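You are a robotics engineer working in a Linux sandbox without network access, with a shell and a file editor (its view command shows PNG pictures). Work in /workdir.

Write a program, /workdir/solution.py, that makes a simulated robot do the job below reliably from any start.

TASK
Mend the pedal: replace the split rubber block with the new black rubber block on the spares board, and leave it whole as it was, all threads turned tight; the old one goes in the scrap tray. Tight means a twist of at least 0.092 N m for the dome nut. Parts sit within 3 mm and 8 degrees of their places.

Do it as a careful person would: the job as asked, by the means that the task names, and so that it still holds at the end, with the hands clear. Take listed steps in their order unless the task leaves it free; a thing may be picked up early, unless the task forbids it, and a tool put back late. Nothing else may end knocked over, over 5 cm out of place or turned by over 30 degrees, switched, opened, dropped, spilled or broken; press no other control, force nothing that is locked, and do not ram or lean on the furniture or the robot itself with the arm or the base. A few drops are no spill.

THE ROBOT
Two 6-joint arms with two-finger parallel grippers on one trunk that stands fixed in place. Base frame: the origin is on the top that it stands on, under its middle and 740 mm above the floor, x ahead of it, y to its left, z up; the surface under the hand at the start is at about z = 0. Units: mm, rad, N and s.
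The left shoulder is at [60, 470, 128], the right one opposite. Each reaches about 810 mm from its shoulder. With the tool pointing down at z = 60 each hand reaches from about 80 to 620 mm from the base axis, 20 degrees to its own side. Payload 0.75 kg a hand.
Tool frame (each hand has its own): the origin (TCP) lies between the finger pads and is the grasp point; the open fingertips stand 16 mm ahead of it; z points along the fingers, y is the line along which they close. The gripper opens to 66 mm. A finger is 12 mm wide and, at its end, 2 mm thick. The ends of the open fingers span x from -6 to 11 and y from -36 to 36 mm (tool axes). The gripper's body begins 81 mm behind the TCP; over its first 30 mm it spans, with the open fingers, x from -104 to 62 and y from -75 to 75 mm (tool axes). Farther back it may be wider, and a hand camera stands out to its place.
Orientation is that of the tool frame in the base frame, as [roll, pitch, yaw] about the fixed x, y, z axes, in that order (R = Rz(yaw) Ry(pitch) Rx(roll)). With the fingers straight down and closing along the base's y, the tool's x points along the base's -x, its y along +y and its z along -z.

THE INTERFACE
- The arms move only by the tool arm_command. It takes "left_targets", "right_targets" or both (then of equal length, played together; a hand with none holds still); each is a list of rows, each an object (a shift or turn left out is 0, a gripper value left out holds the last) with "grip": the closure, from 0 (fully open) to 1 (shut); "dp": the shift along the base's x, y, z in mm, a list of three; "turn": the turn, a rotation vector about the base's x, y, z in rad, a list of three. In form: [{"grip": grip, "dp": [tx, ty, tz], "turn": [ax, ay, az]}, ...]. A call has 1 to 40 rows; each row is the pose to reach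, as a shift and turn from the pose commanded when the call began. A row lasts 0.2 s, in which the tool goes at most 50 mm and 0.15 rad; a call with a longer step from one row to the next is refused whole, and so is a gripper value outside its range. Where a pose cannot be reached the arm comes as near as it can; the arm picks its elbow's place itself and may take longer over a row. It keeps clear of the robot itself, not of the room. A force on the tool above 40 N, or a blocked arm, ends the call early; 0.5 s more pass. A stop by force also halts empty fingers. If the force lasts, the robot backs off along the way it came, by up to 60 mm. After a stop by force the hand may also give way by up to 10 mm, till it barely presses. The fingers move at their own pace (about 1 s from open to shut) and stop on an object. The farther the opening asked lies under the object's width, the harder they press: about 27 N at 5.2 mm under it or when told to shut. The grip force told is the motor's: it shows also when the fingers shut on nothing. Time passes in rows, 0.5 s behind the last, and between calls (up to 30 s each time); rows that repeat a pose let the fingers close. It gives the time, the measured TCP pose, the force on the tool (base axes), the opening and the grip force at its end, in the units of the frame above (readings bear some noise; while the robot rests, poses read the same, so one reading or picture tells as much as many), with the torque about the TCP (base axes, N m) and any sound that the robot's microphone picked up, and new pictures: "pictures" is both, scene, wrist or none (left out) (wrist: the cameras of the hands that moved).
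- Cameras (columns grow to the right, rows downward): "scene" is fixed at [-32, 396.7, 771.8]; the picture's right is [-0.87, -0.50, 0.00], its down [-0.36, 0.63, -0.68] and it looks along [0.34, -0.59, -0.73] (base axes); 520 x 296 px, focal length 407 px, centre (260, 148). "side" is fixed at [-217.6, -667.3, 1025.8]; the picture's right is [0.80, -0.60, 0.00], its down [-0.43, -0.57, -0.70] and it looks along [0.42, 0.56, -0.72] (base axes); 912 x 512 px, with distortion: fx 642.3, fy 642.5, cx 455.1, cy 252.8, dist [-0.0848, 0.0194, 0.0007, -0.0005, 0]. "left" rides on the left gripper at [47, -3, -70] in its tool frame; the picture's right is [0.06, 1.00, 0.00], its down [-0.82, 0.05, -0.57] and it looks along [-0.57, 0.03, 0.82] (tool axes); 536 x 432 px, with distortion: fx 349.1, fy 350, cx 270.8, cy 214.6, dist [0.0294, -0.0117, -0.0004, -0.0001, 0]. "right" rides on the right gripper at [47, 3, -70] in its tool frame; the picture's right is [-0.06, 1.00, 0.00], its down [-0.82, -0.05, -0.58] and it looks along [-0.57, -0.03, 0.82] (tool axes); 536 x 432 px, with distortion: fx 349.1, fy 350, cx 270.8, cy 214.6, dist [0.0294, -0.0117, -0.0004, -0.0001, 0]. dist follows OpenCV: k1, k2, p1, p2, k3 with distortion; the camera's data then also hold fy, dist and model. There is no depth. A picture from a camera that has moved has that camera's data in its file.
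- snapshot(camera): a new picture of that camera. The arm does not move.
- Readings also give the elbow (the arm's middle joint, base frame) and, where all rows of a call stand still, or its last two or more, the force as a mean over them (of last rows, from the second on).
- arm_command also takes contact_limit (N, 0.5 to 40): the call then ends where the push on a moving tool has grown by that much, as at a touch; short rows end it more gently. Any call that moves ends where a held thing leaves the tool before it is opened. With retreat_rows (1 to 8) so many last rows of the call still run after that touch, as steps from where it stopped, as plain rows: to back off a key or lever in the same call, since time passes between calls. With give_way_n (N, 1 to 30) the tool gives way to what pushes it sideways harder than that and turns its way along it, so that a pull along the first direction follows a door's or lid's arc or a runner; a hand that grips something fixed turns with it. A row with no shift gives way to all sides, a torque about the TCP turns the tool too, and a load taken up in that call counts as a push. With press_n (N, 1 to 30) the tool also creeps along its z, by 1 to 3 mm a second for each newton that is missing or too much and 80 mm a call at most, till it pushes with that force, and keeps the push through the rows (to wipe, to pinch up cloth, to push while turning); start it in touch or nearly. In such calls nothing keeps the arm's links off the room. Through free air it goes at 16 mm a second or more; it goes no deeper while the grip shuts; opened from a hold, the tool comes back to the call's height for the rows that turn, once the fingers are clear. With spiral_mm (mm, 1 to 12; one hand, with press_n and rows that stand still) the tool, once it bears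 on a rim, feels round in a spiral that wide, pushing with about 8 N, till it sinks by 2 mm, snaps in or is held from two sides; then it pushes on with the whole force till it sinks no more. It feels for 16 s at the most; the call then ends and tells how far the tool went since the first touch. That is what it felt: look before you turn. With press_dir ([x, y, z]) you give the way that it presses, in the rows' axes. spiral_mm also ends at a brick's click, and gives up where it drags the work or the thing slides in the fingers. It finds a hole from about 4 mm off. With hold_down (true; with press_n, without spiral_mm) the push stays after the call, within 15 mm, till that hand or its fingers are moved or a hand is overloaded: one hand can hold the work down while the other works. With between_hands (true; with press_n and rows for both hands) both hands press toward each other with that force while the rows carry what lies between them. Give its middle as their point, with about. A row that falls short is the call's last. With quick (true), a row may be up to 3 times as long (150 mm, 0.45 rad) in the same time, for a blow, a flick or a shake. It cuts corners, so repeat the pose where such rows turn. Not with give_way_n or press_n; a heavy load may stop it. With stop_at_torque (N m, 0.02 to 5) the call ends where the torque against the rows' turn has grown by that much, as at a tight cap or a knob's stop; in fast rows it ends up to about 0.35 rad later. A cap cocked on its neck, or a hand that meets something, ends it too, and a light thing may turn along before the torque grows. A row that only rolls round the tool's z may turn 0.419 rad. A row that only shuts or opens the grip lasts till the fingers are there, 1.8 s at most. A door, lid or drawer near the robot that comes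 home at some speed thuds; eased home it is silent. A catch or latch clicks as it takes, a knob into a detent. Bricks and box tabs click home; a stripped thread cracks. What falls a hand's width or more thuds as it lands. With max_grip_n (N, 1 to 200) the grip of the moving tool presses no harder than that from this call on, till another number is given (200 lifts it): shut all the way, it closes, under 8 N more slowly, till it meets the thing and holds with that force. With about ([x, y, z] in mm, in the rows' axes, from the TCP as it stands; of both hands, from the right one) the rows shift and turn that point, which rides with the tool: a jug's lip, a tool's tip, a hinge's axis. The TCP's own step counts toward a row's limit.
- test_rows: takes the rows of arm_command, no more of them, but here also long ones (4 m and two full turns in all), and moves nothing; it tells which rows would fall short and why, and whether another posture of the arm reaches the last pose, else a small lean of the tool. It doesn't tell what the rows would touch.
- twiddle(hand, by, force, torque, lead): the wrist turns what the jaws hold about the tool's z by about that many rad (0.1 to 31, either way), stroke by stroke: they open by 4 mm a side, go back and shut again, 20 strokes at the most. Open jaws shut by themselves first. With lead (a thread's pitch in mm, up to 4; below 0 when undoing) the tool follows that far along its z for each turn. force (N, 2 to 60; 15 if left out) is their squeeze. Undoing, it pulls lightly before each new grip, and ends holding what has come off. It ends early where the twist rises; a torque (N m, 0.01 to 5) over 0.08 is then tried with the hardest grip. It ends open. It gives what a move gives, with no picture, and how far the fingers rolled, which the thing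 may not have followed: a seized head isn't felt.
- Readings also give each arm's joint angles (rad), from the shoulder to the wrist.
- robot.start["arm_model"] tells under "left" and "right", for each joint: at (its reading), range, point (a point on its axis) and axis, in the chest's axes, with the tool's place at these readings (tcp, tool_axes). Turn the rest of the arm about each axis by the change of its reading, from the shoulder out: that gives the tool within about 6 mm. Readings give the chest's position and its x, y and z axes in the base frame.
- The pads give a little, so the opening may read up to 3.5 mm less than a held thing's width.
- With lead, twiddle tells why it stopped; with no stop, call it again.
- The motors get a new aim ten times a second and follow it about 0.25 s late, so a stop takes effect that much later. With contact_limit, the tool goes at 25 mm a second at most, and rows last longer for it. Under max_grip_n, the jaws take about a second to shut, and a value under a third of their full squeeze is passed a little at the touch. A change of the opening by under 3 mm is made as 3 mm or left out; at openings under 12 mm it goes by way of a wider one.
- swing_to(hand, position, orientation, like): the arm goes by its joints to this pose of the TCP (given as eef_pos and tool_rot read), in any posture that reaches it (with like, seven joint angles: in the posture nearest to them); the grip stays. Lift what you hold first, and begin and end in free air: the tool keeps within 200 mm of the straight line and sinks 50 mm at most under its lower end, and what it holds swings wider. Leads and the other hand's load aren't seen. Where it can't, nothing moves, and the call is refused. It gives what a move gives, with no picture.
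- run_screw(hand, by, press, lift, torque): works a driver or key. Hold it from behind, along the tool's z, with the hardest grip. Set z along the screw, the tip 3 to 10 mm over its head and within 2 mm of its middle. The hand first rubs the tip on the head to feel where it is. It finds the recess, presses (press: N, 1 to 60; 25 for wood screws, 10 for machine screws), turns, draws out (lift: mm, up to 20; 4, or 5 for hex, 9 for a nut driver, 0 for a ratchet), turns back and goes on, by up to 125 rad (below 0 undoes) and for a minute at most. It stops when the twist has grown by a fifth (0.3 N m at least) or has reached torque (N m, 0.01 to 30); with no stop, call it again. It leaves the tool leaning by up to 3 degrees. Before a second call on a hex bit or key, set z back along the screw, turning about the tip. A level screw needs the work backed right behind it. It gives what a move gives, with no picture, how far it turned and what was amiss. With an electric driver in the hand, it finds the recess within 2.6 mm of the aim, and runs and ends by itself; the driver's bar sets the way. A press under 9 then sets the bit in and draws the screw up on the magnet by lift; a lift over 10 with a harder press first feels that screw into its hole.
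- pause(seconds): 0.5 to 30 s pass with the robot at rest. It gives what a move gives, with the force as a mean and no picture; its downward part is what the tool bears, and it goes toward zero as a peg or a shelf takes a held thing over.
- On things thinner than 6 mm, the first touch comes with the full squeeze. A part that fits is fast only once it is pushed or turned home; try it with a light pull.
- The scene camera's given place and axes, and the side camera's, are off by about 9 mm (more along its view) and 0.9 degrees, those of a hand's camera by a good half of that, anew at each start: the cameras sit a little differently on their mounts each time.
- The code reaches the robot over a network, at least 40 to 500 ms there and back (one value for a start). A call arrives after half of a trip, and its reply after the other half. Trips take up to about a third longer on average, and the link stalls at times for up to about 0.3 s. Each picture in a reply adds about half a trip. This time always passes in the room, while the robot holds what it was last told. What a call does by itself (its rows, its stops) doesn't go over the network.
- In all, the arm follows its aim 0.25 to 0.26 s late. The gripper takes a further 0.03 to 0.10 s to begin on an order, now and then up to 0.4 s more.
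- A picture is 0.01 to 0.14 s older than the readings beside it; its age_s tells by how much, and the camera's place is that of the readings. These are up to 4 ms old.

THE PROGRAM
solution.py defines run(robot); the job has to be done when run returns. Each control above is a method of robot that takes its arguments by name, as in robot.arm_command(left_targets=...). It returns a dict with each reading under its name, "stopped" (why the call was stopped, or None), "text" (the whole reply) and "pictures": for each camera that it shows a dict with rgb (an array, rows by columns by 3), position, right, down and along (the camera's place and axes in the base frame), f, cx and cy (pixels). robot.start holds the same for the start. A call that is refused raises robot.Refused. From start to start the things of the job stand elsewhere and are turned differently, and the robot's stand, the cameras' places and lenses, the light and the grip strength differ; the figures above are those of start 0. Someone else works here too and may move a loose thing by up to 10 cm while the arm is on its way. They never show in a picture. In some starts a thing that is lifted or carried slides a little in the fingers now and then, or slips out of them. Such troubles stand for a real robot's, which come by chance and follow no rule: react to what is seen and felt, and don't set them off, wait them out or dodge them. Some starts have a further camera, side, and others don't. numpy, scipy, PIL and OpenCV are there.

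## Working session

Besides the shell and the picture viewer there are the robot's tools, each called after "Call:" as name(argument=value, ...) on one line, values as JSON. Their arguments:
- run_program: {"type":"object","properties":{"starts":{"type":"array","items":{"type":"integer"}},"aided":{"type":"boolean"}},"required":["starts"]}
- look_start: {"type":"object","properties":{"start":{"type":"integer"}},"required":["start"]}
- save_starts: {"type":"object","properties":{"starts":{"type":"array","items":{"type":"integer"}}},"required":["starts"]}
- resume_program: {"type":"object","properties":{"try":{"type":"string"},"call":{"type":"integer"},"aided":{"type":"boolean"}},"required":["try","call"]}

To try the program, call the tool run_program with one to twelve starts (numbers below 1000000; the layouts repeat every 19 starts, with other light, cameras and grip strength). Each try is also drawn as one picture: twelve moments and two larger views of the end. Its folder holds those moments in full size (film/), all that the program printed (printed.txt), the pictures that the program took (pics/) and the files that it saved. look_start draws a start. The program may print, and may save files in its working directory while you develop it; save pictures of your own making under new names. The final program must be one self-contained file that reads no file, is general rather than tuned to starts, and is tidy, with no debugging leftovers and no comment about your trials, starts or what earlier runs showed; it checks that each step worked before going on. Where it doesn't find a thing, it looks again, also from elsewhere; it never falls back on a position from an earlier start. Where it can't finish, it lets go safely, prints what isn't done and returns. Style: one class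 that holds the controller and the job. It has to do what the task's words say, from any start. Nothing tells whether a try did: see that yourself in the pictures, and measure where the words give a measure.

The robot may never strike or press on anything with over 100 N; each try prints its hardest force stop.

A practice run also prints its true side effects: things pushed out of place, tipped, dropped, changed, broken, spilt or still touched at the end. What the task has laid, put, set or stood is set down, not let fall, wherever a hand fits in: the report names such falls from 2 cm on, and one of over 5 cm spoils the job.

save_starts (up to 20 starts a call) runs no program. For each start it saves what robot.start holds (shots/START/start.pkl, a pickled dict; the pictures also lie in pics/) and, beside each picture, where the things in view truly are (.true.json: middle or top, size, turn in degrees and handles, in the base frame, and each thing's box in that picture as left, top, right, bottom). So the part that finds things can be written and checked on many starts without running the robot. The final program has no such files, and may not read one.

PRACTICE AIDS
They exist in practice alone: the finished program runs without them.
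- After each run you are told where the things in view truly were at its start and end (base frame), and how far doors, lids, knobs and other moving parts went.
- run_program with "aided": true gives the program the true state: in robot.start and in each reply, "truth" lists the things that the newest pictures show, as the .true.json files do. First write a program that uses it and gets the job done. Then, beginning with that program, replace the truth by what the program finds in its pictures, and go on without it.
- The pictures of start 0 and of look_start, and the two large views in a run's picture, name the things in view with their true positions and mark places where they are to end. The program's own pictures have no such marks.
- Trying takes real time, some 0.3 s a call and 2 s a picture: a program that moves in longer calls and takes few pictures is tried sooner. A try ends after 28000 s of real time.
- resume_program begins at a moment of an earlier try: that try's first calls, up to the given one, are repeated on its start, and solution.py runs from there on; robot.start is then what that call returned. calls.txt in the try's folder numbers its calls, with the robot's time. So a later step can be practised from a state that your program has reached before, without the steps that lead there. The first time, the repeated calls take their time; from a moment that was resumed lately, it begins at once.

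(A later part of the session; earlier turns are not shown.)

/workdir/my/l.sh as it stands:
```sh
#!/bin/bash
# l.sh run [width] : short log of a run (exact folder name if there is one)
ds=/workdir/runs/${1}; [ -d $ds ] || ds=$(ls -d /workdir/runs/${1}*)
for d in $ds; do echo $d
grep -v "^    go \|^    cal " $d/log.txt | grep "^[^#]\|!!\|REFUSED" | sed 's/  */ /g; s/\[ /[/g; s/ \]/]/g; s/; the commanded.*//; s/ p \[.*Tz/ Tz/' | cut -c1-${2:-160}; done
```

Call:
run_program(starts=[2,11,16,5], aided=true)

```text
start 2: the program ran to its end; ended at 1402 s after 690 calls; force stops 0; side effects: none; picture: runs/023_start2/film.png
truly, at the start (base frame, mm): pedal holder middle [347.0, -36.0, 67.0], turned -113.0 degrees; black rubber block middle [360.0, -5.0, 88.0], turned -113.0 degrees; black rubber block middle [226.0, 148.0, 45.0], turned 156.0 degrees; pedal end plate middle [347.0, -36.0, 126.0], turned -113.0 degrees; dome nut middle [360.0, -5.0, 132.0], turned -113.0 degrees; dome nut middle [334.0, -67.0, 132.0], turned -113.0 degrees; split rubber block middle [334.0, -67.0, 88.0], turned -113.0 degrees; scrap tray top [257.0, -227.0, 4.0], turned -101.0 degrees; spares board middle [260.0, 159.0, 16.0], turned -95.0 degrees; scrap tray middle [257.0, -227.0, 15.0], turned -101.0 degrees; pedal leaflet middle [550.0, -23.0, 133.0], turned -90.0 degrees; folded orange t-shirt middle [360.0, 407.0, 31.0], turned -89.0 degrees; folded orange t-shirt middle [368.0, 412.0, 10.0], turned -91.0 degrees
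truly, at the end (base frame, mm): pedal holder middle [346.0, -35.0, 67.0], turned -113.0 degrees; black rubber block middle [360.0, -4.0, 88.0], turned -114.0 degrees; black rubber block middle [333.0, -67.0, 88.0], turned 158.0 degrees; pedal end plate middle [347.0, -36.0, 127.0], turned -114.0 degrees; dome nut middle [435.0, -102.0, 6.0], turned -22.0 degrees; dome nut middle [184.0, -19.0, 8.0], turned -44.0 degrees; split rubber block middle [254.0, -227.0, 37.0], turned 169.0 degrees; scrap tray top [257.0, -227.0, 4.0], turned -101.0 degrees; folded orange t-shirt middle [360.0, 407.0, 31.0], turned -89.0 degrees; folded blue shorts middle [361.0, -510.0, 24.0], turned -89.0 degrees; folded blue shorts middle [367.0, -504.0, 8.0], turned -91.0 degrees; scrap tray middle [257.0, -227.0, 15.0], turned -101.0 degrees; spares board middle [260.0, 159.0, 16.0], turned -95.0 degrees; orange t-shirt middle [634.0, -405.0, 35.0], its own corners (two of the hem, then the upper outer ends) [[553.0, -400.0, 2.0], [629.0, -382.0, 1.0], [650.0, -503.0, 1.0], [573.0, -332.0, 3.0]], the middle of its top edge [726.0, -457.0, 2.0], 17% lying open; blue shorts middle [622.0, 366.0, 34.0], its own corners (two of the hem, then the upper outer ends) [[573.0, 375.0, 1.0], [580.0, 256.0, 1.0], [688.0, 244.0, 4.0], [714.0, 393.0, 3.0]], the middle of its top edge [642.0, 288.0, 1.0], 18% lying open
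Trouble: the right arm was stopped: stopped in row 7 (right hand): the held thing left the tool; the commanded pose is now the measured one.
Trouble: the fingers missed the second dome nut.
Trouble: the second dome nut is not to be seen.
Trouble: the second dome nut is not to be seen.
Trouble: the new block does not go onto its rod.
Trouble: the right arm was stopped: stopped in row 5 (right hand): the held thing left the tool; the commanded pose is now the measured one.
Trouble: the second dome nut is not to be seen.
Trouble: the second dome nut is not to be seen.
Trouble: the second dome nut is not to be seen.
Trouble: the second dome nut is not to be seen.
Trouble: there is no way to take the second dome nut to its place.
Trouble: the second dome nut is not to be seen.
Trouble: the second dome nut is not to be seen.
Not done: fasten the second nut; fasten the first nut.

start 11: the program ran to its end; ended at 734 s after 370 calls; force stops 0; side effects: none; picture: runs/023_start11/film.png
truly, at the start (base frame, mm): pedal holder middle [131.0, 74.0, 67.0], turned -76.0 degrees; black rubber block middle [122.0, 107.0, 88.0], turned -76.0 degrees; black rubber block middle [224.0, 114.0, 12.0], turned -12.0 degrees; pedal end plate middle [131.0, 74.0, 126.0], turned -76.0 degrees; dome nut middle [122.0, 107.0, 132.0], turned -76.0 degrees; dome nut middle [139.0, 41.0, 132.0], turned -76.0 degrees; split rubber block middle [139.0, 41.0, 88.0], turned -76.0 degrees; scrap tray top [219.0, -108.0, 4.0], turned -76.0 degrees; folded orange t-shirt middle [310.0, 507.0, 31.0], turned -89.0 degrees; folded blue shorts middle [311.0, -410.0, 24.0], turned -89.0 degrees; folded orange t-shirt middle [318.0, 512.0, 10.0], turned -91.0 degrees;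 folded blue shorts middle [317.0, -404.0, 8.0], turned -91.0 degrees; spares board middle [246.0, 258.0, 16.0], turned -91.0 degrees; blue shorts middle [572.0, 466.0, 34.0], its own corners (two of the hem, then the upper outer ends) [[523.0, 475.0, 1.0], [530.0, 356.0, 1.0], [638.0, 344.0, 4.0], [664.0, 493.0, 3.0]], the middle of its top edge [592.0, 388.0, 1.0], 18% lying open; pedal leaflet middle [475.0, 98.0, 133.0], turned -94.0 degrees; orange t-shirt middle [584.0, -305.0, 35.0], its own corners (two of the hem, then the upper outer ends) [[503.0, -300.0, 2.0], [579.0, -282.0, 1.0], [600.0, -403.0, 1.0], [523.0, -232.0, 3.0]], the middle of its top edge [676.0, -357.0, 2.0], 17% lying open
truly, at the end (base frame, mm): pedal holder middle [131.0, 74.0, 67.0], turned -76.0 degrees; black rubber block middle [122.0, 107.0, 88.0], turned -76.0 degrees; black rubber block middle [224.0, 114.0, 12.0], turned -12.0 degrees; pedal end plate middle [69.0, 281.0, 6.0], turned -89.0 degrees; dome nut middle [293.0, 63.0, 8.0], turned -45.0 degrees; dome nut middle [109.0, 280.0, 8.0], turned -106.0 degrees; split rubber block middle [217.0, -107.0, 37.0], turned 150.0 degrees; scrap tray top [219.0, -108.0, 4.0], turned -76.0 degrees; folded blue shorts middle [311.0, -410.0, 24.0], turned -89.0 degrees; folded blue shorts middle [317.0, -404.0, 8.0], turned -91.0 degrees; folded orange t-shirt middle [310.0, 507.0, 31.0], turned -89.0 degrees; folded orange t-shirt middle [318.0, 512.0, 10.0], turned -91.0 degrees; spares board middle [246.0, 258.0, 16.0], turned -91.0 degrees; blue shorts middle [572.0, 466.0, 34.0], its own corners (two of the hem, then the upper outer ends) [[523.0, 475.0, 1.0], [530.0, 356.0, 1.0], [638.0, 344.0, 4.0], [664.0, 493.0, 3.0]], the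 middle of its top edge [592.0, 388.0, 1.0], 18% lying open; orange t-shirt middle [584.0, -305.0, 35.0], its own corners (two of the hem, then the upper outer ends) [[503.0, -300.0, 2.0], [579.0, -282.0, 1.0], [600.0, -403.0, 1.0], [523.0, -232.0, 3.0]], the middle of its top edge [676.0, -357.0, 2.0], 17% lying open; scrap tray middle [219.0, -108.0, 15.0], turned -76.0 degrees
Trouble: the new block is not where it was.
Trouble: the new block is not where it was.
Trouble: the new block is not where it was.
Trouble: the new block is not where it was.
Trouble: the new block is not where it was.
Trouble: the new block is not where it was.
Trouble: the new block is not where it was.
Not done: fit the new block; fit the end plate; fasten the second nut; fasten the first nut.

start 16: the program ran to its end; ended at 1105 s after 508 calls; force stops 0; side effects: none; picture: runs/023_start16/film.png
truly, at the start (base frame, mm): pedal holder middle [139.0, 115.0, 67.0], turned -120.0 degrees; black rubber block middle [157.0, 144.0, 88.0], turned -120.0 degrees; black rubber block middle [322.0, 344.0, 33.0], turned -40.0 degrees; pedal end plate middle [139.0, 115.0, 126.0], turned -120.0 degrees; dome nut middle [157.0, 144.0, 132.0], turned -120.0 degrees; dome nut middle [122.0, 85.0, 132.0], turned -120.0 degrees; split rubber block middle [122.0, 85.0, 88.0], turned -120.0 degrees; scrap tray top [196.0, -78.0, 4.0], turned -78.0 degrees; folded orange t-shirt middle [310.0, 557.0, 31.0], turned -89.0 degrees; folded orange t-shirt middle [318.0, 562.0, 10.0], turned -91.0 degrees; folded blue shorts middle [311.0, -360.0, 24.0], turned -89.0 degrees; folded blue shorts middle [317.0, -354.0, 8.0], turned -91.0 degrees; spares board middle [220.0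, 308.0, 16.0], turned -90.0 degrees; blue shorts middle [572.0, 516.0, 34.0], its own corners (two of the hem, then the upper outer ends) [[523.0, 525.0, 1.0], [530.0, 406.0, 1.0], [638.0, 394.0, 4.0], [664.0, 543.0, 3.0]], the middle of its top edge [592.0, 438.0, 1.0], 18% lying open; pedal leaflet middle [479.0, 105.0, 133.0], turned -84.0 degrees
truly, at the end (base frame, mm): pedal holder middle [139.0, 115.0, 67.0], turned -121.0 degrees; black rubber block middle [156.0, 144.0, 88.0], turned -121.0 degrees; black rubber block middle [122.0, 86.0, 88.0], turned -121.0 degrees; pedal end plate middle [139.0, 114.0, 126.0], turned -121.0 degrees; dome nut middle [156.0, 144.0, 132.0], turned 5.0 degrees; dome nut middle [122.0, 85.0, 132.0], turned -16.0 degrees; split rubber block middle [196.0, -78.0, 37.0], turned -78.0 degrees; scrap tray top [196.0, -78.0, 4.0], turned -78.0 degrees; folded blue shorts middle [311.0, -360.0, 24.0], turned -89.0 degrees; folded blue shorts middle [317.0, -354.0, 8.0], turned -91.0 degrees; folded orange t-shirt middle [310.0, 557.0, 31.0], turned -89.0 degrees; spares board middle [220.0, 308.0, 16.0], turned -90.0 degrees; folded orange t-shirt middle [318.0, 562.0, 10.0], turned -91.0 degrees; blue shorts middle [572.0, 516.0, 34.0], its own corners (two of the hem, then the upper outer ends) [[523.0, 525.0, 1.0], [530.0, 406.0, 1.0], [638.0, 394.0, 4.0], [664.0, 543.0, 3.0]], the middle of its top edge [592.0, 438.0, 1.0], 18% lying open; orange t-shirt middle [584.0, -255.0, 35.0], its own corners (two of the hem, then the upper outer ends) [[503.0, -250.0, 2.0], [579.0, -232.0, 1.0], [600.0, -353.0, 1.0], [523.0, -182.0, 3.0]], the middle of its top edge [676.0, -307.0, 2.0], 17% lying open; pedal leaflet middle [479.0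, 105.0, 133.0], turned -84.0 degrees
Trouble: the end plate is not where it was.
The second dome nut is tight at about 0.18 N m.
The first dome nut is tight at about 0.22 N m.
The pedal is mended.

start 5: the program ran to its end; ended at 963 s after 532 calls; force stops 0; side effects: none; picture: runs/023_start5/film.png
truly, at the start (base frame, mm): pedal holder middle [361.0, 63.0, 67.0], turned -105.0 degrees; black rubber block middle [369.0, 95.0, 88.0], turned -105.0 degrees; black rubber block middle [224.0, 13.0, 33.0], turned 48.0 degrees; pedal end plate middle [361.0, 63.0, 126.0], turned -105.0 degrees; dome nut middle [369.0, 95.0, 132.0], turned -105.0 degrees; dome nut middle [352.0, 30.0, 132.0], turned -105.0 degrees; split rubber block middle [352.0, 30.0, 88.0], turned -105.0 degrees; scrap tray top [293.0, -118.0, 4.0], turned -74.0 degrees; scrap tray middle [293.0, -118.0, 15.0], turned -74.0 degrees; spares board middle [264.0, 261.0, 16.0], turned -84.0 degrees; pedal leaflet middle [545.0, 75.0, 133.0], turned -89.0 degrees; folded blue shorts middle [361.0, -410.0, 24.0], turned -89.0 degrees; folded blue shorts middle [367.0, -404.0, 8.0], turned -91.0 degrees
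truly, at the end (base frame, mm): pedal holder middle [361.0, 62.0, 67.0], turned -105.0 degrees; black rubber block middle [369.0, 95.0, 88.0], turned -105.0 degrees; black rubber block middle [351.0, 29.0, 88.0], turned 165.0 degrees; pedal end plate middle [361.0, 63.0, 126.0], turned 75.0 degrees; dome nut middle [369.0, 95.0, 132.0], turned 38.0 degrees; dome nut middle [352.0, 30.0, 132.0], turned 140.0 degrees; split rubber block middle [284.0, -87.0, 37.0], turned -74.0 degrees; scrap tray top [293.0, -118.0, 4.0], turned -74.0 degrees; folded blue shorts middle [361.0, -410.0, 24.0], turned -89.0 degrees; folded blue shorts middle [367.0, -404.0, 8.0], turned -91.0 degrees; folded orange t-shirt middle [360.0, 507.0, 31.0], turned -89.0 degrees; folded orange t-shirt middle [368.0, 512.0, 10.0], turned -91.0 degrees; spares board middle [264.0, 261.0, 16.0], turned -84.0 degrees; scrap tray middle [293.0, -118.0, 15.0], turned -74.0 degrees; blue shorts middle [622.0, 466.0, 34.0], its own corners (two of the hem, then the upper outer ends) [[573.0, 475.0, 1.0], [580.0, 356.0, 1.0], [688.0, 344.0, 4.0], [714.0, 493.0, 3.0]], the middle of its top edge [642.0, 388.0, 1.0], 18% lying open; orange t-shirt middle [634.0, -305.0, 35.0], its own corners (two of the hem, then the upper outer ends) [[553.0, -300.0, 2.0], [629.0, -282.0, 1.0], [650.0, -403.0, 1.0], [573.0, -232.0, 3.0]], the middle of its top edge [726.0, -357.0, 2.0], 17% lying open
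The second dome nut is tight at about 0.25 N m.
The first dome nut is tight at about 0.18 N m.
The pedal is mended.
```

```bash
cd /workdir; my/l.sh 023_start2 150 | grep -v "undo\|pedal 0" | sed -n '/STEP 3/,/STEP 10/p' | grep -v "^ hover" | head -150
```

```text
STEP 3 take_off ['first dome nut'] after call 61 t 172.2
 pull [-0.51 0.08 16.87 -0. 0. 0.01] [-0.4, 0.8, -1.0] 11.0
 truth first dome nut arm [186.0, -21.0, 29.0] yaw -44.0 tilt 1 err [5.2 -0.9 0.1]
 load 0.46 68 [0.82 0. 0.06 -0.01 0.04 0.]
 truth first dome nut arm [187.0, -22.0, 12.0] yaw -44.0 tilt 1 err [4.7 -0.1 1.]
 load 0.4 69 [-0.05 0.05 0.17 0. 0.01 -0.04]
 lower [-0.43 1.02 2.57 -0.03 0.02 0.13] [0.8, -0.5, 0.0]
 track first dome nut 0.59 74 0.68 [-0.44 0.38 -0.27 0.03 -0.04 -0.23]
STEP 4 take_off ['second dome nut'] after call 121 t 296.6
 pull [1.9 -0.36 13.23 0.02 -0.01 0.01] [-1.5, -1.0, -1.8] 11.0
#184 arm r r15 t 419.0 Tz 0.01 w 0.0 g 24.6 q6 0.55 !! stopped in row 7 (right hand): the held thing left the tool
 TROUBLE the right arm was stopped: stopped in row 7 (right hand): the held thing left the tool
 pull [-1.96 1.44 10.48 0.02 -0.01 0.01] [1.2, 2.4, -0.9] 11.0
 TROUBLE the fingers missed the second dome nut
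 OFF second dome nut pedal [435.0, -102.0, 6.0] yaw -22.0 tilt 90 err [80.5 -98.4 -131.4]
 track second dome nut 0.07 67 0.0 [0.44 -0.45 1.46 -0.07 0.06 3.92]
 TROUBLE the second dome nut is not to be seen
 track second dome nut 0.08 53 0.0 [0.47 -0.55 1.43 0.04 0.09 5.08]
 match 0.51 0.75 [439.76 310.51 6.5] 6.123233995736766e-17
 TROUBLE the second dome nut is not to be seen
 track second dome nut 0.08 68 0.0 [0.78 -0.03 0.24 -0.01 0.06 5.82]
 match 0.67 0.32 [205.18 255.01 18.5] 6.123233995736765e-17
 track second dome nut 0.4 14 0.57 [-0.37 -2.23 0.04 -0. -0. 3.26]
STEP 5 take_off ['end plate'] after call 317 t 687.8
 grasp end plate right [0. -0. 0.] [0. 0. 19.2]
 OFF second dome nut table [184.0, -19.0, 8.0] yaw -44.0 tilt 0 err [-19.6 -279.4 -10.5]
 truth end plate arm [105.0, -143.0, 28.0] yaw -89.0 tilt 1 err [5.5 -2.6 1.5]
 load 0.64 229 [-0.64 -0.06 1.11 0.04 0.26 0.22]
 truth end plate arm [105.0, -144.0, 15.0] yaw -89.0 tilt 1 err [5.8 -3.9 3.4]
 load 0.63 229 [-0.21 -0. 0.42 0.01 -0.24 0.09]
 lower [0.57 -1.32 -0.06 -0.41 -0.01 -0.11] [-0.2, -1.5, 4.5]
 track end plate 0.71 202 0.87 [-0.26 -0.74 0.07 -0.03 0.11 0.42]
STEP 6 scrap ['split block'] after call 342 t 728.6
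 match 0.92 0.8 [248.65 -228.67 0.] 1.0
 track scrap tray 0.53 200 0.94 [2.02 0.7 -0.65 0. 0.42 0.38]
 grasp split block right [0. -0. 0.] [0. 0. 24.2]
 truth split block arm [258.0, -229.0, 58.0] yaw 170.0 tilt 1 err [7.1 -0.7 0.]
 load 0.56 126 [-2.61 -0.01 2.75 -0.07 0.43 0.42]
 track scrap tray 0.62 97 0.97 [0.75 1.23 1.07 -0.06 -0.31 -1.34]
 truth split block arm [258.0, -226.0, 47.0] yaw 169.0 tilt 1 err [4.5 0.1 2.6]
 load 0.6 122 [-0.56 0.09 0.38 -0.33 -1.33 0.13]
 track scrap tray 0.6 85 0.96 [0.12 -0.14 -0.07 -0.07 -0.24 -0.12]
 lower [-0.24 -0.67 -0.78 0.24 0.27 0.05] [-0.7, 0.4, 3.5]
 track split block 0.63 70 0.9 [-4.24 1.11 2.02 -0.05 -0.02 -0.13]
STEP 7 put_on ['new block'] after call 369 t 770.2
 match 0.96 1.03 [223.49 149.47 45.] 1.0
 track new block 0.61 77 0.9 [-0.34 0.63 -1.35 -0.06 0.04 -4.47]
 grasp new block right [0. -0.4 0.] [-2.41 0. 23.71]
 track new block 0.85 94 0.95 [-1.29 -3.29 -2.65 -0.14 -0.27 2.61]
 track new block 0.67 128 0.95 [1.56 0.5 -0.77 0.12 -0.06 -0.37]
 track new block 0.51 164 0.95 [-1.22 -0.37 0.53 0. -0.1 4.17]
 truth new block arm [334.0, -67.0, 187.0] yaw 156.0 tilt 2 err [6.3 1.1 1.2]
 load 0.5 152 [-1.24 0.27 0.03 -0.35 -3.34 0.81]
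 truth new block arm [334.0, -68.0, 174.0] yaw 157.0 tilt 4 err [6.2 -0.7 1.2]
 load 0.52 153 [-0.26 -0.14 0.25 -0.24 0.42 0.2]
 truth new block arm [333.0, -68.0, 174.0] yaw 158.0 tilt 3 err [6. -0.7 1.5]
 load 0.54 151 [-0.11 -0.07 0.1 -0.1 0.2 0.07]
 lower [-0. -0.36 5.65 0.5 -0.11 -0.27] [0.3, -0.8, 12.3]
 felt [0.71 0.47 6.07 0.65 -0.05 -0.34] [1.3, 2.2, 0.3]
 TROUBLE the new block does not go onto its rod
 truth new block arm [297.0, -400.0, 271.0] yaw 108.0 tilt 24 err [9.8 -1. -2.2]
 truth new block arm [335.0, -69.0, 189.0] yaw 157.0 tilt 3 err [6.3 -1.1 0.5]
 load 0.56 149 [-0.41 -0.16 0.37 0.02 0.67 -0.09]
 truth new block arm [332.0, -70.0, 173.0] yaw 157.0 tilt 2 err [5.6 -1.3 0.8]
 load 0.55 147 [-0.18 -0.18 0.23 -0.15 0.27 0.37]
 truth new block arm [333.0, -69.0, 174.0] yaw 157.0 tilt 2 err [5. -0.8 1.6]
 load 0.57 145 [0.07 -0.13 -0.07 -0.1 -0.12 0.31]
 truth new block arm [334.0, -69.0, 176.0] yaw 157.0 tilt 2 err [5.6 -1.3 1.7]
 load 0.57 143 [0.08 -0.05 -0.05 -0.05 -0.13 0.08]
 lower [0.67 2.45 1.17 0.49 -0.89 0.62] [2.5, 3.0, 2.6]
 lower [1.87 1.95 7.6 0.9 -0.31 -0.39] [1.4, 0.9, 8.2]
 lower [2.09 1.44 1.96 0.72 -0.33 -0.19] [6.2, 6.6, 8.1]
 track new block 0.69 114 0.92 [-0.44 -1.1 -0.58 1.26 -0.77 1.64]
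STEP 8 put_on ['end plate'] after call 434 t 886.5
 match 0.84 1.03 [100.6 -143.25 0.] 1.0
 track end plate 0.6 165 0.87 [-0.36 0.9 -0.56 -0.2 -0.03 -0.03]
 grasp end plate right [0. -0. 0.] [0. 0. 19.2]
 track end plate 0.69 182 0.88 [0.4 -1.65 -1.5 -0.2 0.02 0.47]
 track end plate 0.67 216 0.87 [-0.31 1.64 0.27 -0.19 0.13 -0.41]
 track end plate 0.64 257 0.86 [0.11 0.56 -0.57 -0.12 0. -0.05]
#446 arm r r24 t 906.7 Tz -0.01 w 0.0 g 25.4 q6 -0.086 !! stopped in row 5 (right hand): the held thing left the tool
 TROUBLE the right arm was stopped: stopped in row 5 (right hand): the held thing left the tool
 OFF end plate table [103.0, -148.0, 6.0] yaw -97.0 tilt 0 err [4.2 -2.2 -101.8]
 match 0.78 1.02 [97.27 -145.65 0.] 1.0
 track end plate 0.67 162 0.83 [0.87 0. -0.92 -0.04 -0.04 -2.42]
 grasp end plate right [0. -0. 0.] [0. 0. 19.2]
 track end plate 0.73 182 0.88 [-0.85 -0.58 -0.82 -0.18 0.09 0.33]
 track end plate 0.67 219 0.87 [0.21 0.28 0.16 -0.13 0.14 -0.19]
 track end plate 0.66 258 0.86 [-0.1 0.77 -1.06 -0.16 0.16 -0.11]
 truth end plate arm [346.0, -37.0, 162.0] yaw -114.0 tilt 0 err [6.3 -0.4 1.8]
 load 0.73 227 [0.17 -0.06 0.19 -0.1 0.13 -0.]
 truth end plate arm [347.0, -36.0, 145.0] yaw -113.0 tilt 1 err [5.9 -0.2 2.1]
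 load 0.73 227 [0.07 0. -0.03 -0.14 0.01 -0.06]
 lower [-0.03 1.12 0.18 0.08 -0.02 0.21] [3.2, 4.4, 0.6]
 lower [0.32 0.74 0.37 -0.14 -0.19 -0.09] [3.1, 5.8, 1.6]
 lower [0.31 0.39 2.91 0.22 -0.24 -0.12] [2.0, 2.9, 1.9]
 track end plate 0.68 204 1.0 [1.4 0.71 -1.66 0.39 0.46 0.32]
STEP 9 fasten ['second dome nut'] after call 483 t 964.8
 TROUBLE the second dome nut is not to be seen
 TROUBLE the second dome nut is not to be seen
 TROUBLE the second dome nut is not to be seen
 TROUBLE the second dome nut is not to be seen
 match 0.6 0.62 [209.03 247.61 6.5] 6.123233995736766e-17
 track second dome nut 0.37 11 0.7 [3.76 -2.59 0.02 -0. -0. -3.38]
 TROUBLE there is no way to take the second dome nut to its place
 TROUBLE the second dome nut is not to be seen
 TROUBLE the second dome nut is not to be seen
STEP 10 clear_off [] after call 689 t 1393.2
```

```bash
cd /workdir/my; wc -l *.py; cat core.py
```

```text
    27 arm.py
    25 bundle.py
   479 core.py
    17 dbg.py
     9 ed.py
    14 geo.py
    77 harness.py
   965 job.py
    36 kin.py
    20 mont.py
    46 plan.py
     9 t1.py
    16 t10.py
     5 t11.py
    24 t12.py
    10 t13.py
    19 t2.py
     9 t3.py
    22 t4.py
     7 t5.py
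    13 t6.py
     8 t7.py
    11 t8.py
    10 t9.py
    13 v.py
   106 vis.py
    31 x.py
    21 x2.py
    11 x3.py
  2060 total
import itertools
from types import SimpleNamespace as Record

import cv2
import numpy as np
from numpy.linalg import inv, norm
from scipy.ndimage import gaussian_filter1d
from scipy.optimize import least_squares
from scipy.spatial import ConvexHull
from scipy.spatial.transform import Rotation

# ---------------------------------------------------------------- poses (4 x 4; mm, rad)

X, Y, Z = np.eye(3)
PI = np.pi


def turn(vector):
    return cv2.Rodrigues(np.asarray(vector, float))[0]


def rotvec(R):
    return Rotation.from_matrix(R).as_rotvec()


def frame(p=(0, 0, 0), R=np.eye(3)):
    T = np.eye(4)
    T[:3, :3], T[:3, 3] = R, p
    return T


def flat(x=0, y=0, z=0, yaw=0):
    return frame((x, y, z), turn(Z * yaw))


def spun(axis, angle):
    return frame(R=turn(axis * angle))


def carry(T, points):
    return np.asarray(points, float) @ T[:3, :3].T + T[:3, 3]


def twist(x):
    return frame(x[:3], turn(x[3:]))


def untwist(T):
    return np.r_[T[:3, 3], rotvec(T[:3, :3])]


def gap(A, B):
    """Shift and turn, in base axes, that take pose B to pose A."""
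    return np.r_[A[:3, 3] - B[:3, 3], rotvec(A[:3, :3] @ B[:3, :3].T)]


def yaw_of(T):
    return np.arctan2(T[1, 0], T[0, 0])


def wrap(angle, period=2 * PI):
    return (angle + period / 2) % period - period / 2


def between(A, B, share):
    step = gap(B, A) * share
    return frame(A[:3, 3] + step[:3], turn(step[3:]) @ A[:3, :3])


def pointing_down(p, yaw=0., lean=0.):
    """A tool pose with the fingers down, turned by yaw and leant about the closing line."""
    return frame(p, turn(Z * yaw) @ np.diag([-1., 1, -1]) @ turn(Y * lean))


# ---------------------------------------------------------------- the arm

MIRROR = {'left': np.array([-1, 1, 1, -1, 1, -1.]), 'right': np.ones(6)}
UPPER_ARM, FOREARM, HAND, LONGEST = np.array([59.7, 0, 300]), 300., 199.7, 594.
LOWEST = np.array([-2.9, -1.7, .36, -2.9, .25, -2.95])
HIGHEST = np.array([2.9, 1.17, 3., 2.9, 2.12, 2.95])
DEAD_BAND = np.array([.003, .016, .006, .003, .004, .004])


def forward(shoulder, q):
    T = frame(shoulder)
    shifts = (0 * Z, 0 * Z, UPPER_ARM, FOREARM * Z, 0 * Z, 0 * Z)
    for axis, shift, angle in zip((Z, Y, Y, Z, Y, Z), shifts, q):
        T = T @ frame(shift, turn(axis * angle))
    return T @ frame(HAND * Z)


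def backward(shoulder, T, roll=0.):
    """Joint angles for a tool pose (elbow up, last joint nearest to roll), or None."""
    wrist = T[:3, 3] - HAND * T[:3, 2] - shoulder
    upper, span = norm(UPPER_ARM), norm(wrist)
    bend = (span ** 2 - upper ** 2 - FOREARM ** 2) / (2 * upper * FOREARM)
    if abs(bend) >= 1:
        return None
    bend, crank = np.arccos(bend), np.arctan2(UPPER_ARM[0], UPPER_ARM[2])
    waist = np.arctan2(wrist[1], wrist[0])
    lift = (np.arctan2(norm(wrist[:2]), wrist[2]) - crank
            - np.arctan2(FOREARM * np.sin(bend), upper + FOREARM * np.cos(bend)))
    R = (turn(Z * waist) @ turn(Y * (lift + bend + crank))).T @ T[:3, :3]
    return np.array([waist, lift, bend + crank, np.arctan2(R[1, 2], R[0, 2]),
                     np.arccos(np.clip(R[2, 2], -1, 1)),
                     roll + wrap(np.arctan2(R[2, 1], -R[2, 0]) - roll)])


def reach_for(shoulder, T, roll=0., most=1.2):
    """Joint angles for a tool pose; at arm's length the tool leans as much as it has to."""
    out = T[:3, 3] - shoulder
    axis = np.cross(out, Z) / norm(out[:2])
    for lean in np.arange(0, most + .001, .004):
        R = turn(axis * lean) @ T[:3, :3]
        if norm(out - HAND * R[:, 2]) < LONGEST:
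            return backward(shoulder, frame(T[:3, 3], R), roll)
    return None


# ---------------------------------------------------------------- shapes: lists of convex solids

def solid(points, tone='any', creases=True, cut=None):
    """The hull of the points. Its tone says how its outline stands out in a picture.

    cut: a height at which it is only cut off, and has no edges.
    """
    points = np.asarray(points, float)
    hull = ConvexHull(points)
    planes = hull.equations
    edges = [(np.delete(corners, k), (planes[i], planes[j]))
             for i, (corners, beside) in enumerate(zip(hull.simplices, hull.neighbors))
             for k, j in enumerate(beside) if j > i and planes[i, :3] @ planes[j, :3] < .9999]
    edges = [edge for edge in edges if (points[edge[0], 2] != cut).any()]
    ends, faces = (np.array(column) for column in zip(*edges))
    sharp = ((faces[:, 0, :3] * faces[:, 1, :3]).sum(1) < .9) & creases
    return Record(points=points, ends=ends, faces=faces, sharp=sharp, tone=tone,
                  planes=np.unique(planes.round(5), axis=0))


def placed(T, shape):
    back = inv(T)
    return [Record(points=carry(T, s.points), ends=s.ends, faces=s.faces @ back, sharp=s.sharp,
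                   tone=s.tone, planes=s.planes @ back) for s in shape]


def apart(shape, other):
    """A lower bound of the distance between two shapes."""
    def beyond(a, b):
        return (b.points @ a.planes[:, :3].T + a.planes[:, 3]).min(0).max()
    return min((max(beyond(a, b), beyond(b, a)) for a in shape for b in other), default=np.inf)


def box(length, width, z0, z1, x=0., y=0.):
    return [(x + a * length / 2, y + b * width / 2, z)
            for a in (-1, 1) for b in (-1, 1) for z in (z0, z1)]


def lathe(rings, sides=16):
    angles = (np.arange(sides) + .5) * 2 * PI / sides
    return [(r * np.cos(a), r * np.sin(a), z) for r, z in rings for a in angles]


TIP = 16.2
FINGER = np.array([(8.47, -.05, TIP), (8.47, 1.52, TIP), (-1.51, -.05, TIP), (-1.51, 1.52, TIP),
                   (14.49, 2.98, -14), (14.49, 14.94, -14), (-12.38, 2.98, -14), (-12.38, 14.94, -14)])
FINGER_END = [[solid(FINGER * (1, side, 1), 'dark', False, -14)] for side in (-1, 1)]
FINGER_WHOLE = [[solid(np.vstack([FINGER[:4], FINGER[:4] + 2.2 * (FINGER[4:] - FINGER[:4])])
                       * (1, side, 1))] for side in (-1, 1)]


def fingers(width, halves=FINGER_WHOLE):
    return placed(flat(y=-width / 2), halves[0]) + placed(flat(y=width / 2), halves[1])


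HAND_BODY = [solid(box(166, 64, -150, -81, x=-21) + box(68, 150, -115, -81)), solid(box(46, 46, -81, -60, x=50)),
             solid(box(56, 130, -81, -50)), solid(box(90, 90, -240, -140))]
POLE = [solid(lathe([(56, 0), (56, 85)], 8)), solid(lathe([(32, 85), (32, 900)], 8))]
TABLE = [solid(box(3000, 3000, -300, 0))]

# The pedal's frame stands on the table under its middle, with x along the row of rods.
RODS, BLOCK_SEAT, PLATE_SEAT, NUT_SEAT, NUT_FREE, ROD_TOP = 34., 88., 121., 124., 130.2, 134.
FAR_EDGE = 520.
HOLDER = [solid(box(128.8, 98.8, 0, 35), 'blue')]
SPINDLE = [solid(lathe([(7.6, 124.4), (3.9, 134)]))]
ROD_PAIR = [solid(lathe([(3, 55), (3, ROD_TOP - .8), (2.3, ROD_TOP)]) + X * x, cut=55) for x in (RODS, -RODS)]
BLOCK = [solid(box(23.5, 23.5, -33, 33), 'dark', False)]
SPLIT_BLOCK = [solid(box(23.5, 23.5, -33, 33), 'grey', False)]
PLATE = [solid(points, 'grey') for points in (box(93.4, 26.4, 0, 3.4), box(35.7, 1.4, 0, 10.7, y=-13.8),
                                              box(35.7, 1.4, 0, 10.7, y=13.8))]
NUT = placed(spun(Z, PI / 6), [solid(lathe([(6.95, 0), (6.95, 10.5)], 6), 'copper'),
                               solid(lathe([(5.6, 10.5), (3.05, 15.5)]), 'copper', False)])
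TRAY = [solid(box(150, 120, 0, 30), 'red')]
BOARD = [solid(box(180, 140, 0, 12))]
LEAFLET = [solid(box(193, 440, 0, 1, x=96.5) + box(2, 440, 264, 265, x=96.5))]


# ---------------------------------------------------------------- fitting shapes to pictures

def make_view(picture):
    """A picture without distortion, with its camera."""
    rgb, f = picture['rgb'], picture['f']
    K = np.array([[f, 0, picture['cx']], [0, f, picture['cy']], [0, 0, 1]])
    if 'dist' in picture:
        lens = K.copy()
        lens[1, 1] = picture['fy']
        maps = cv2.initUndistortRectifyMap(lens, np.asarray(picture['dist'], float), None, K,
                                           rgb.shape[1::-1], cv2.CV_32FC1)
        rgb = cv2.remap(rgb, *maps, cv2.INTER_CUBIC, borderMode=cv2.BORDER_REPLICATE)
    axes = np.array([picture['right'], picture['down'], picture['along']]).T
    return Record(rgb=rgb, f=f, centre=K[:2, 2] - .5, size=np.array(rgb.shape[1::-1]),
                  camera=frame(picture['position'], Rotation.from_matrix(axes).as_matrix()))


def pixels(view, P):
    return P[..., :2] / np.maximum(P[..., 2:], 1e-3) * view.f + view.centre


def hidden(P, shape, margin=0.):
    """Which points (camera frame) lie behind a solid of the shape."""
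    behind = np.zeros(len(P), bool)
    for s in shape:
        slope = P @ s.planes[:, :3].T
        slope[np.abs(slope) < 1e-9] = 1e-9
        t = (margin - .03 - s.planes[:, 3]) / slope
        behind |= np.where(slope < 0, t, 0).max(1) < np.minimum(np.where(slope > 0, t, 1).min(1), 1)
    return behind


def outline(view, shape, cover=(), step=4.):
    """Points along the visible edges of a shape (camera frame), with their outward normals."""
    rows = []
    for k, s in enumerate(shape):
        front = s.faces[:, :, 3] > 0
        rim = front[:, 0] != front[:, 1]
        A, B = s.points[s.ends[:, 0]], s.points[s.ends[:, 1]]
        use = (rim | (front.all(1) & s.sharp)) & (A[:, 2] > 8) & (B[:, 2] > 8)
        A, B, rim = A[use], B[use], rim[use]
        along = pixels(view, B) - pixels(view, A)
        length = norm(along, axis=1) + 1e-9
        count = np.clip(np.round(length / step), 1, 200).astype(int)
        edge = np.repeat(np.arange(len(count)), count)
        t = (np.arange(count.sum()) - np.repeat(np.cumsum(count) - count, count) + .5) / count[edge]
        P = A[edge] + t[:, None] * (B - A)[edge]
        N = (along[:, ::-1] * (1, -1) / length[:, None])[edge]
        N *= np.sign((N * (pixels(view, P) - pixels(view, s.points.mean(0)))).sum(1))[:, None]
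        rows.append(np.c_[P, N, (length / count / step)[edge], rim[edge], np.full(len(edge), k)])
    rows = np.vstack(rows)
    uv = pixels(view, rows[:, :3])
    rows = rows[((uv > 3) & (uv < view.size - 4)).all(1)]
    rows = rows[~hidden(rows[:, :3], shape) & ~hidden(rows[:, :3], cover, .8)]
    part = rows[:, 7].astype(int)
    tone = np.where(rows[:, 6] > 0, np.array([s.tone for s in shape])[part], 'any')
    return Record(P=rows[:, :3], uv=pixels(view, rows[:, :3]), N=rows[:, 3:5], weight=rows[:, 5],
                  part=part, tone=tone)


def edges_across(view, line, reach):
    """Offsets and strengths (0 to 1) of the picture's edges across each point of an outline."""
    step = max(.5, reach / 20)
    offsets = np.arange(-reach, reach + step / 2, step)
    profile, rgb = 0, view.rgb.astype(np.float32)
    for aside in (-1.5, 0, 1.5):
        at = (line.uv + aside * line.N[:, ::-1] * (1, -1))[:, None] + offsets[:, None] * line.N[:, None]
        profile = profile + cv2.remap(rgb, at.astype(np.float32), None, cv2.INTER_LINEAR,
                                      borderMode=cv2.BORDER_REPLICATE) / 3
    blur = max(.7 / step, .8)
    slope = gaussian_filter1d(profile, blur, axis=1, order=1, mode='nearest') * blur * 2.5
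    level = gaussian_filter1d(profile, 3 * blur, axis=1, mode='nearest')
    copper = np.maximum(slope / (level + 12) @ (-1, 0, 1), 0)
    slope /= level.mean(2, keepdims=True) + 30
    r = norm(slope, axis=2) / 1.7
    r[line.tone == 'copper'] = copper[line.tone == 'copper']
    for tone, colour in (('blue', (1, 0, -1)), ('dark', (1 / 3, 1 / 3, 1 / 3))):
        r[line.tone == tone] = np.maximum(slope[line.tone == tone] @ colour, 0)
    before, r, after = r[:, :-2], r[:, 1:-1], r[:, 2:]
    fine = np.clip(.5 * (before - after) / np.minimum(before - 2 * r + after, -1e-9), -1, 1)
    return offsets[1:-1] + fine * step, ((r >= before) & (r > after)) * r ** 2 / (r ** 2 + .12 ** 2)


def fit(view, shape, pose, spread, cover=(), reaches=(10, 6, 3, 3), expected=None):
    """Moves a shape from pose till its edges lie on those of the picture.

    spread: how far (3 shifts, 3 turns, in the shape's own axes) it may be from the expected pose.
    """
    to_camera = inv(view.camera)
    T, T0 = to_camera @ pose, to_camera @ (pose if expected is None else expected)
    cover = placed(to_camera, cover)
    prior = np.diag(1 / np.asarray(spread, float) ** 2)
    for reach in reaches:
        line = outline(view, placed(T, shape), cover)
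        if len(line.P) < 6:
            return Record(pose=pose, score=0., length=0., info=np.zeros((6, 6)))
        offsets, strength = edges_across(view, line, reach + 2)
        M = carry(inv(T), line.P)
        for sigma in np.geomspace(reach * .6, max(reach * .2, .6), 6):
            P = carry(T, M)
            off = offsets - ((pixels(view, P) - line.uv) * line.N).sum(1)[:, None]
            pull = strength * np.exp(-.5 * (off / sigma) ** 2)
            total = pull.sum(1)
            weight = line.weight * total / (total + .3) / (2 * sigma) ** 2
            G = np.c_[line.N, -(line.N * P[:, :2]).sum(1) / P[:, 2]] * (view.f / P[:, 2:]) @ T[:3, :3]
            J = np.c_[G, np.cross(M, G)]
            info = J.T @ (J * weight[:, None])
            drive = J.T @ (weight * (pull * off).sum(1) / (total + 1e-9)) - prior @ untwist(inv(T0) @ T)
            T = T @ twist(np.linalg.solve(info + prior, drive))
    hits = (strength * np.exp(-.5 * off ** 2)).max(1)
    return Record(pose=view.camera @ T, score=hits @ line.weight / line.weight.sum(),
                  length=line.weight.sum(), info=info)


# ---------------------------------------------------------------- finding things by their colour

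def painted(view, shape):
    """The pixels that a shape covers."""
    image = np.zeros(view.rgb.shape[:2], np.uint8)
    to_camera = inv(view.camera)
    for s in shape:
        P = carry(to_camera, s.points)
        P = P[P[:, 2] > 5]
        if len(P) > 2:
            corners = np.round(np.clip(pixels(view, P), -3e4, 3e4) * 8).astype(np.int32)
            cv2.fillConvexPoly(image, cv2.convexHull(corners), 1, shift=3)
    return image > 0


def grown(mask, by):
    return cv2.dilate(mask.astype(np.uint8), np.ones((2 * by + 1,) * 2, np.uint8)) > 0


def ground(view, uv, height):
    """Where a pixel's ray comes down to a height."""
    ray = view.camera[:3, :3] @ np.r_[(uv - view.centre) / view.f, 1]
    return view.camera[:3, 3] + ray * (height - view.camera[2, 3]) / min(ray[2], -.1)


def colours(view):
    """Masks of the colours that tell the things apart, measured against the table's wood."""
    level = np.log(cv2.GaussianBlur(view.rgb, (0, 0), 1) + np.float32(8))
    red, yellow = level[..., 0] - level[..., 1], level[..., 1] - level[..., 2]
    light = level.mean(2)
    usual = np.array([.27, .34, 4.8])
    samples = np.stack([red, yellow, light], -1)[::6, ::6].reshape(-1, 3)
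    for radius in (.18, .13, .1):
        near = samples[(norm(samples[:, :2] - usual[:2], axis=1) < radius) & (samples[:, 2] > 3.9)]
        if len(near) > 300:
            usual = np.median(near, axis=0)
    red, yellow, light = red - usual[0], yellow - usual[1], light - usual[2]
    return {'wood': (np.hypot(red, yellow) < .14) & (light > -.7),
            'dark': light < -.75,
            'blue': (red + yellow < -.56) & (yellow < -.28) & (light > -1),
            'red': (red - 1.2 * yellow > .42) & (yellow < -.06) & (light > -1),
            'copper': (red + yellow > .22) & (red > .08) & (yellow > .02) & (light > -1.5),
            'grey': red + yellow < -.22,
            'white': (np.hypot(red + .18, yellow + .24) < .11) & (light > -.1)}


def filled(view, shape, cover):
    """The share of a shape's uncovered pixels that have its colour."""
    part = painted(view, shape) & ~painted(view, cover)
    return (part & colours(view)[shape[0].tone]).sum() / (part.sum() + 1)


def patches(view, tone, cover):
    clear, masks = ~grown(painted(view, cover), 3), colours(view)
    return Record(tone=tone, clear=clear, own=masks[tone] & clear, wood=masks['wood'])


def slide(view, masks, shape, T, rounds):
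    """Slides a shape over the table onto the patch of its colour, and rates how well it fills it."""
    body = np.vstack([s.points for s in shape if s.tone == masks.tone])
    middle = body.mean(0)
    window = middle + (body - middle) * 1.25 + np.sign(body - middle) * 4

    def shown(*parts):
        return painted(view, [Record(points=carry(T, points)) for points in parts])

    def centre(patch):
        m = cv2.moments(patch.view(np.uint8), True)
        return ground(view, np.array([m['m10'], m['m01']]) / m['m00'], carry(T, middle)[2])

    for left in range(rounds, -1, -1):
        seen = masks.clear & ~shown(*(s.points for s in shape if s.tone != masks.tone))
        expected, around = shown(body) & seen, shown(window) & seen
        patch = around & masks.own
        if not expected.any() or not patch.any():
            return Record(pose=T, overlap=0., share=0.)
        if left:
            T = frame((centre(patch) - centre(expected)) * (1, 1, 0)) @ T
    ring = around & ~expected
    on_wood = min(1, 4 * (ring & masks.wood).sum() / (ring.sum() + 1))
    return Record(pose=T, overlap=on_wood * (expected & patch).sum() / (expected | patch).sum(),
                  share=expected.sum() / area_of(view, carry(T, body)))


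def area_of(view, points):
    uv = pixels(view, carry(inv(view.camera), points))
    return cv2.contourArea(cv2.convexHull(uv.astype(np.float32))) + 1


def match(view, shape, rests, cover):
    """Poses on the table in which a shape fills a patch of its first solid's colour, the best first.

    rests: the ways in which it may stand, as poses over the origin.
    """
    masks, found = patches(view, shape[0].tone, cover), []
    _, _, stats, centres = cv2.connectedComponentsWithStats(grown(masks.own, 1).view(np.uint8))
    for k in np.argsort(-stats[1:, 4])[:12] + 1:
        trials = []
        for rest in rests:
            points = carry(rest, shape[0].points)
            spot = ground(view, centres[k], points[:, 2].mean()) * (1, 1, 0)
            if spot[0] < FAR_EDGE and abs(spot[1]) < 480 and .15 < stats[k, 4] / area_of(view, points + spot) < 3:
                trials += [slide(view, masks, shape, flat(*spot, yaw) @ rest, 2)
                           for yaw in np.arange(0, PI, PI / 8)]
        if trials:
            best = max(trials, key=lambda m: m.overlap)
            for step in (PI / 16, PI / 32):
                T = best.pose
                best = max((slide(view, masks, shape, frame(T[:3, 3], turn(Z * a) @ T[:3, :3]), 2)
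                            for a in (-step, 0, step)), key=lambda m: m.overlap)
            found.append(best)
    return sorted((m for m in found if m.share > .3 and m.overlap > .5), key=lambda m: -m.overlap)


# ---------------------------------------------------------------- a plan of the table

CELL = 4.
CELLS = np.stack(np.meshgrid(np.arange(40, 640, CELL), np.arange(-440, 480, CELL), [0.], indexing='ij'),
                 -1)[:, :, 0]


def table_plan(views, covers):
    """For each cell of the table, the share of the pictures that show there wood, paper and an edge."""
    counts = np.zeros((4,) + CELLS.shape[:2], np.float32)
    for view, cover in zip(views, covers):
        masks, clear = colours(view), ~grown(painted(view, cover), 4)
        light = np.log(cv2.GaussianBlur(view.rgb, (0, 0), 1).mean(2) + 8)
        edges = grown(np.abs(light - cv2.GaussianBlur(light, (0, 0), 3)) > .06, 2)
        P = carry(inv(view.camera), CELLS)
        near = (P[..., 2] > 0) & (norm(P, axis=2) < 640)
        uv = pixels(view, P).astype(np.float32)
        for count, mask in zip(counts, (masks['wood'], masks['white'], edges, clear)):
            count += near * cv2.remap((mask & clear).view(np.uint8), uv, None, cv2.INTER_NEAREST)
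    wood, paper, edges = counts[:3] / np.maximum(counts[3], 1)
    return Record(wood=wood, paper=paper, edges=edges)


def leaflet_on(plan):
    """The pose of the standing leaflet: the foot line of the largest patch of paper."""
    paper = (plan.paper > .4) & (plan.wood < .25)
    paper = cv2.morphologyEx(paper.view(np.uint8), cv2.MORPH_OPEN, np.ones((2, 2), np.uint8))
    count, labels, stats, _ = cv2.connectedComponentsWithStats(grown(paper, 2).view(np.uint8))
    if count < 2 or stats[1:, 4].max() * CELL ** 2 < 15000:
        return None
    points = CELLS[(labels == 1 + np.argmax(stats[1:, 4])) & (paper > 0)]

    def depth(yaw):
        behind = points @ turn(Z * yaw)[:, 0]
        return behind.mean() - np.percentile(behind, 3)

    T = spun(Z, min(np.arange(-.5, .5, .02), key=depth))
    points = carry(inv(T), points)
    foot = np.percentile(points[:, 0], 2)
    return T @ flat(foot, np.percentile(points[points[:, 0] < foot + 40, 1], (1, 99)).mean())


def board_on(plan):
    """The pose of the spares board: a rectangle of edges round plain wood."""
    edges = plan.edges * (cv2.blur(plan.wood, (5, 5)) > .6)
    around = np.mgrid[-32:33, -32:33].transpose(1, 2, 0) * CELL
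    best = .25, None
    for yaw in np.arange(0, PI, PI / 60):
        out = (np.abs(around @ turn(Z * yaw)[:2, :2]) - (90, 70)).max(2)
        rim, inside = (np.float32(m / m.sum()) for m in (np.abs(out) < 5, out < -12))
        score = (cv2.filter2D(edges, -1, rim - inside, borderType=cv2.BORDER_CONSTANT)
                 * cv2.filter2D(plan.wood, -1, inside, borderType=cv2.BORDER_CONSTANT))
        if score.max() > best[0]:
            best = score.max(), flat(*CELLS.reshape(-1, 3)[np.argmax(score)], yaw)
    return best[1]
```

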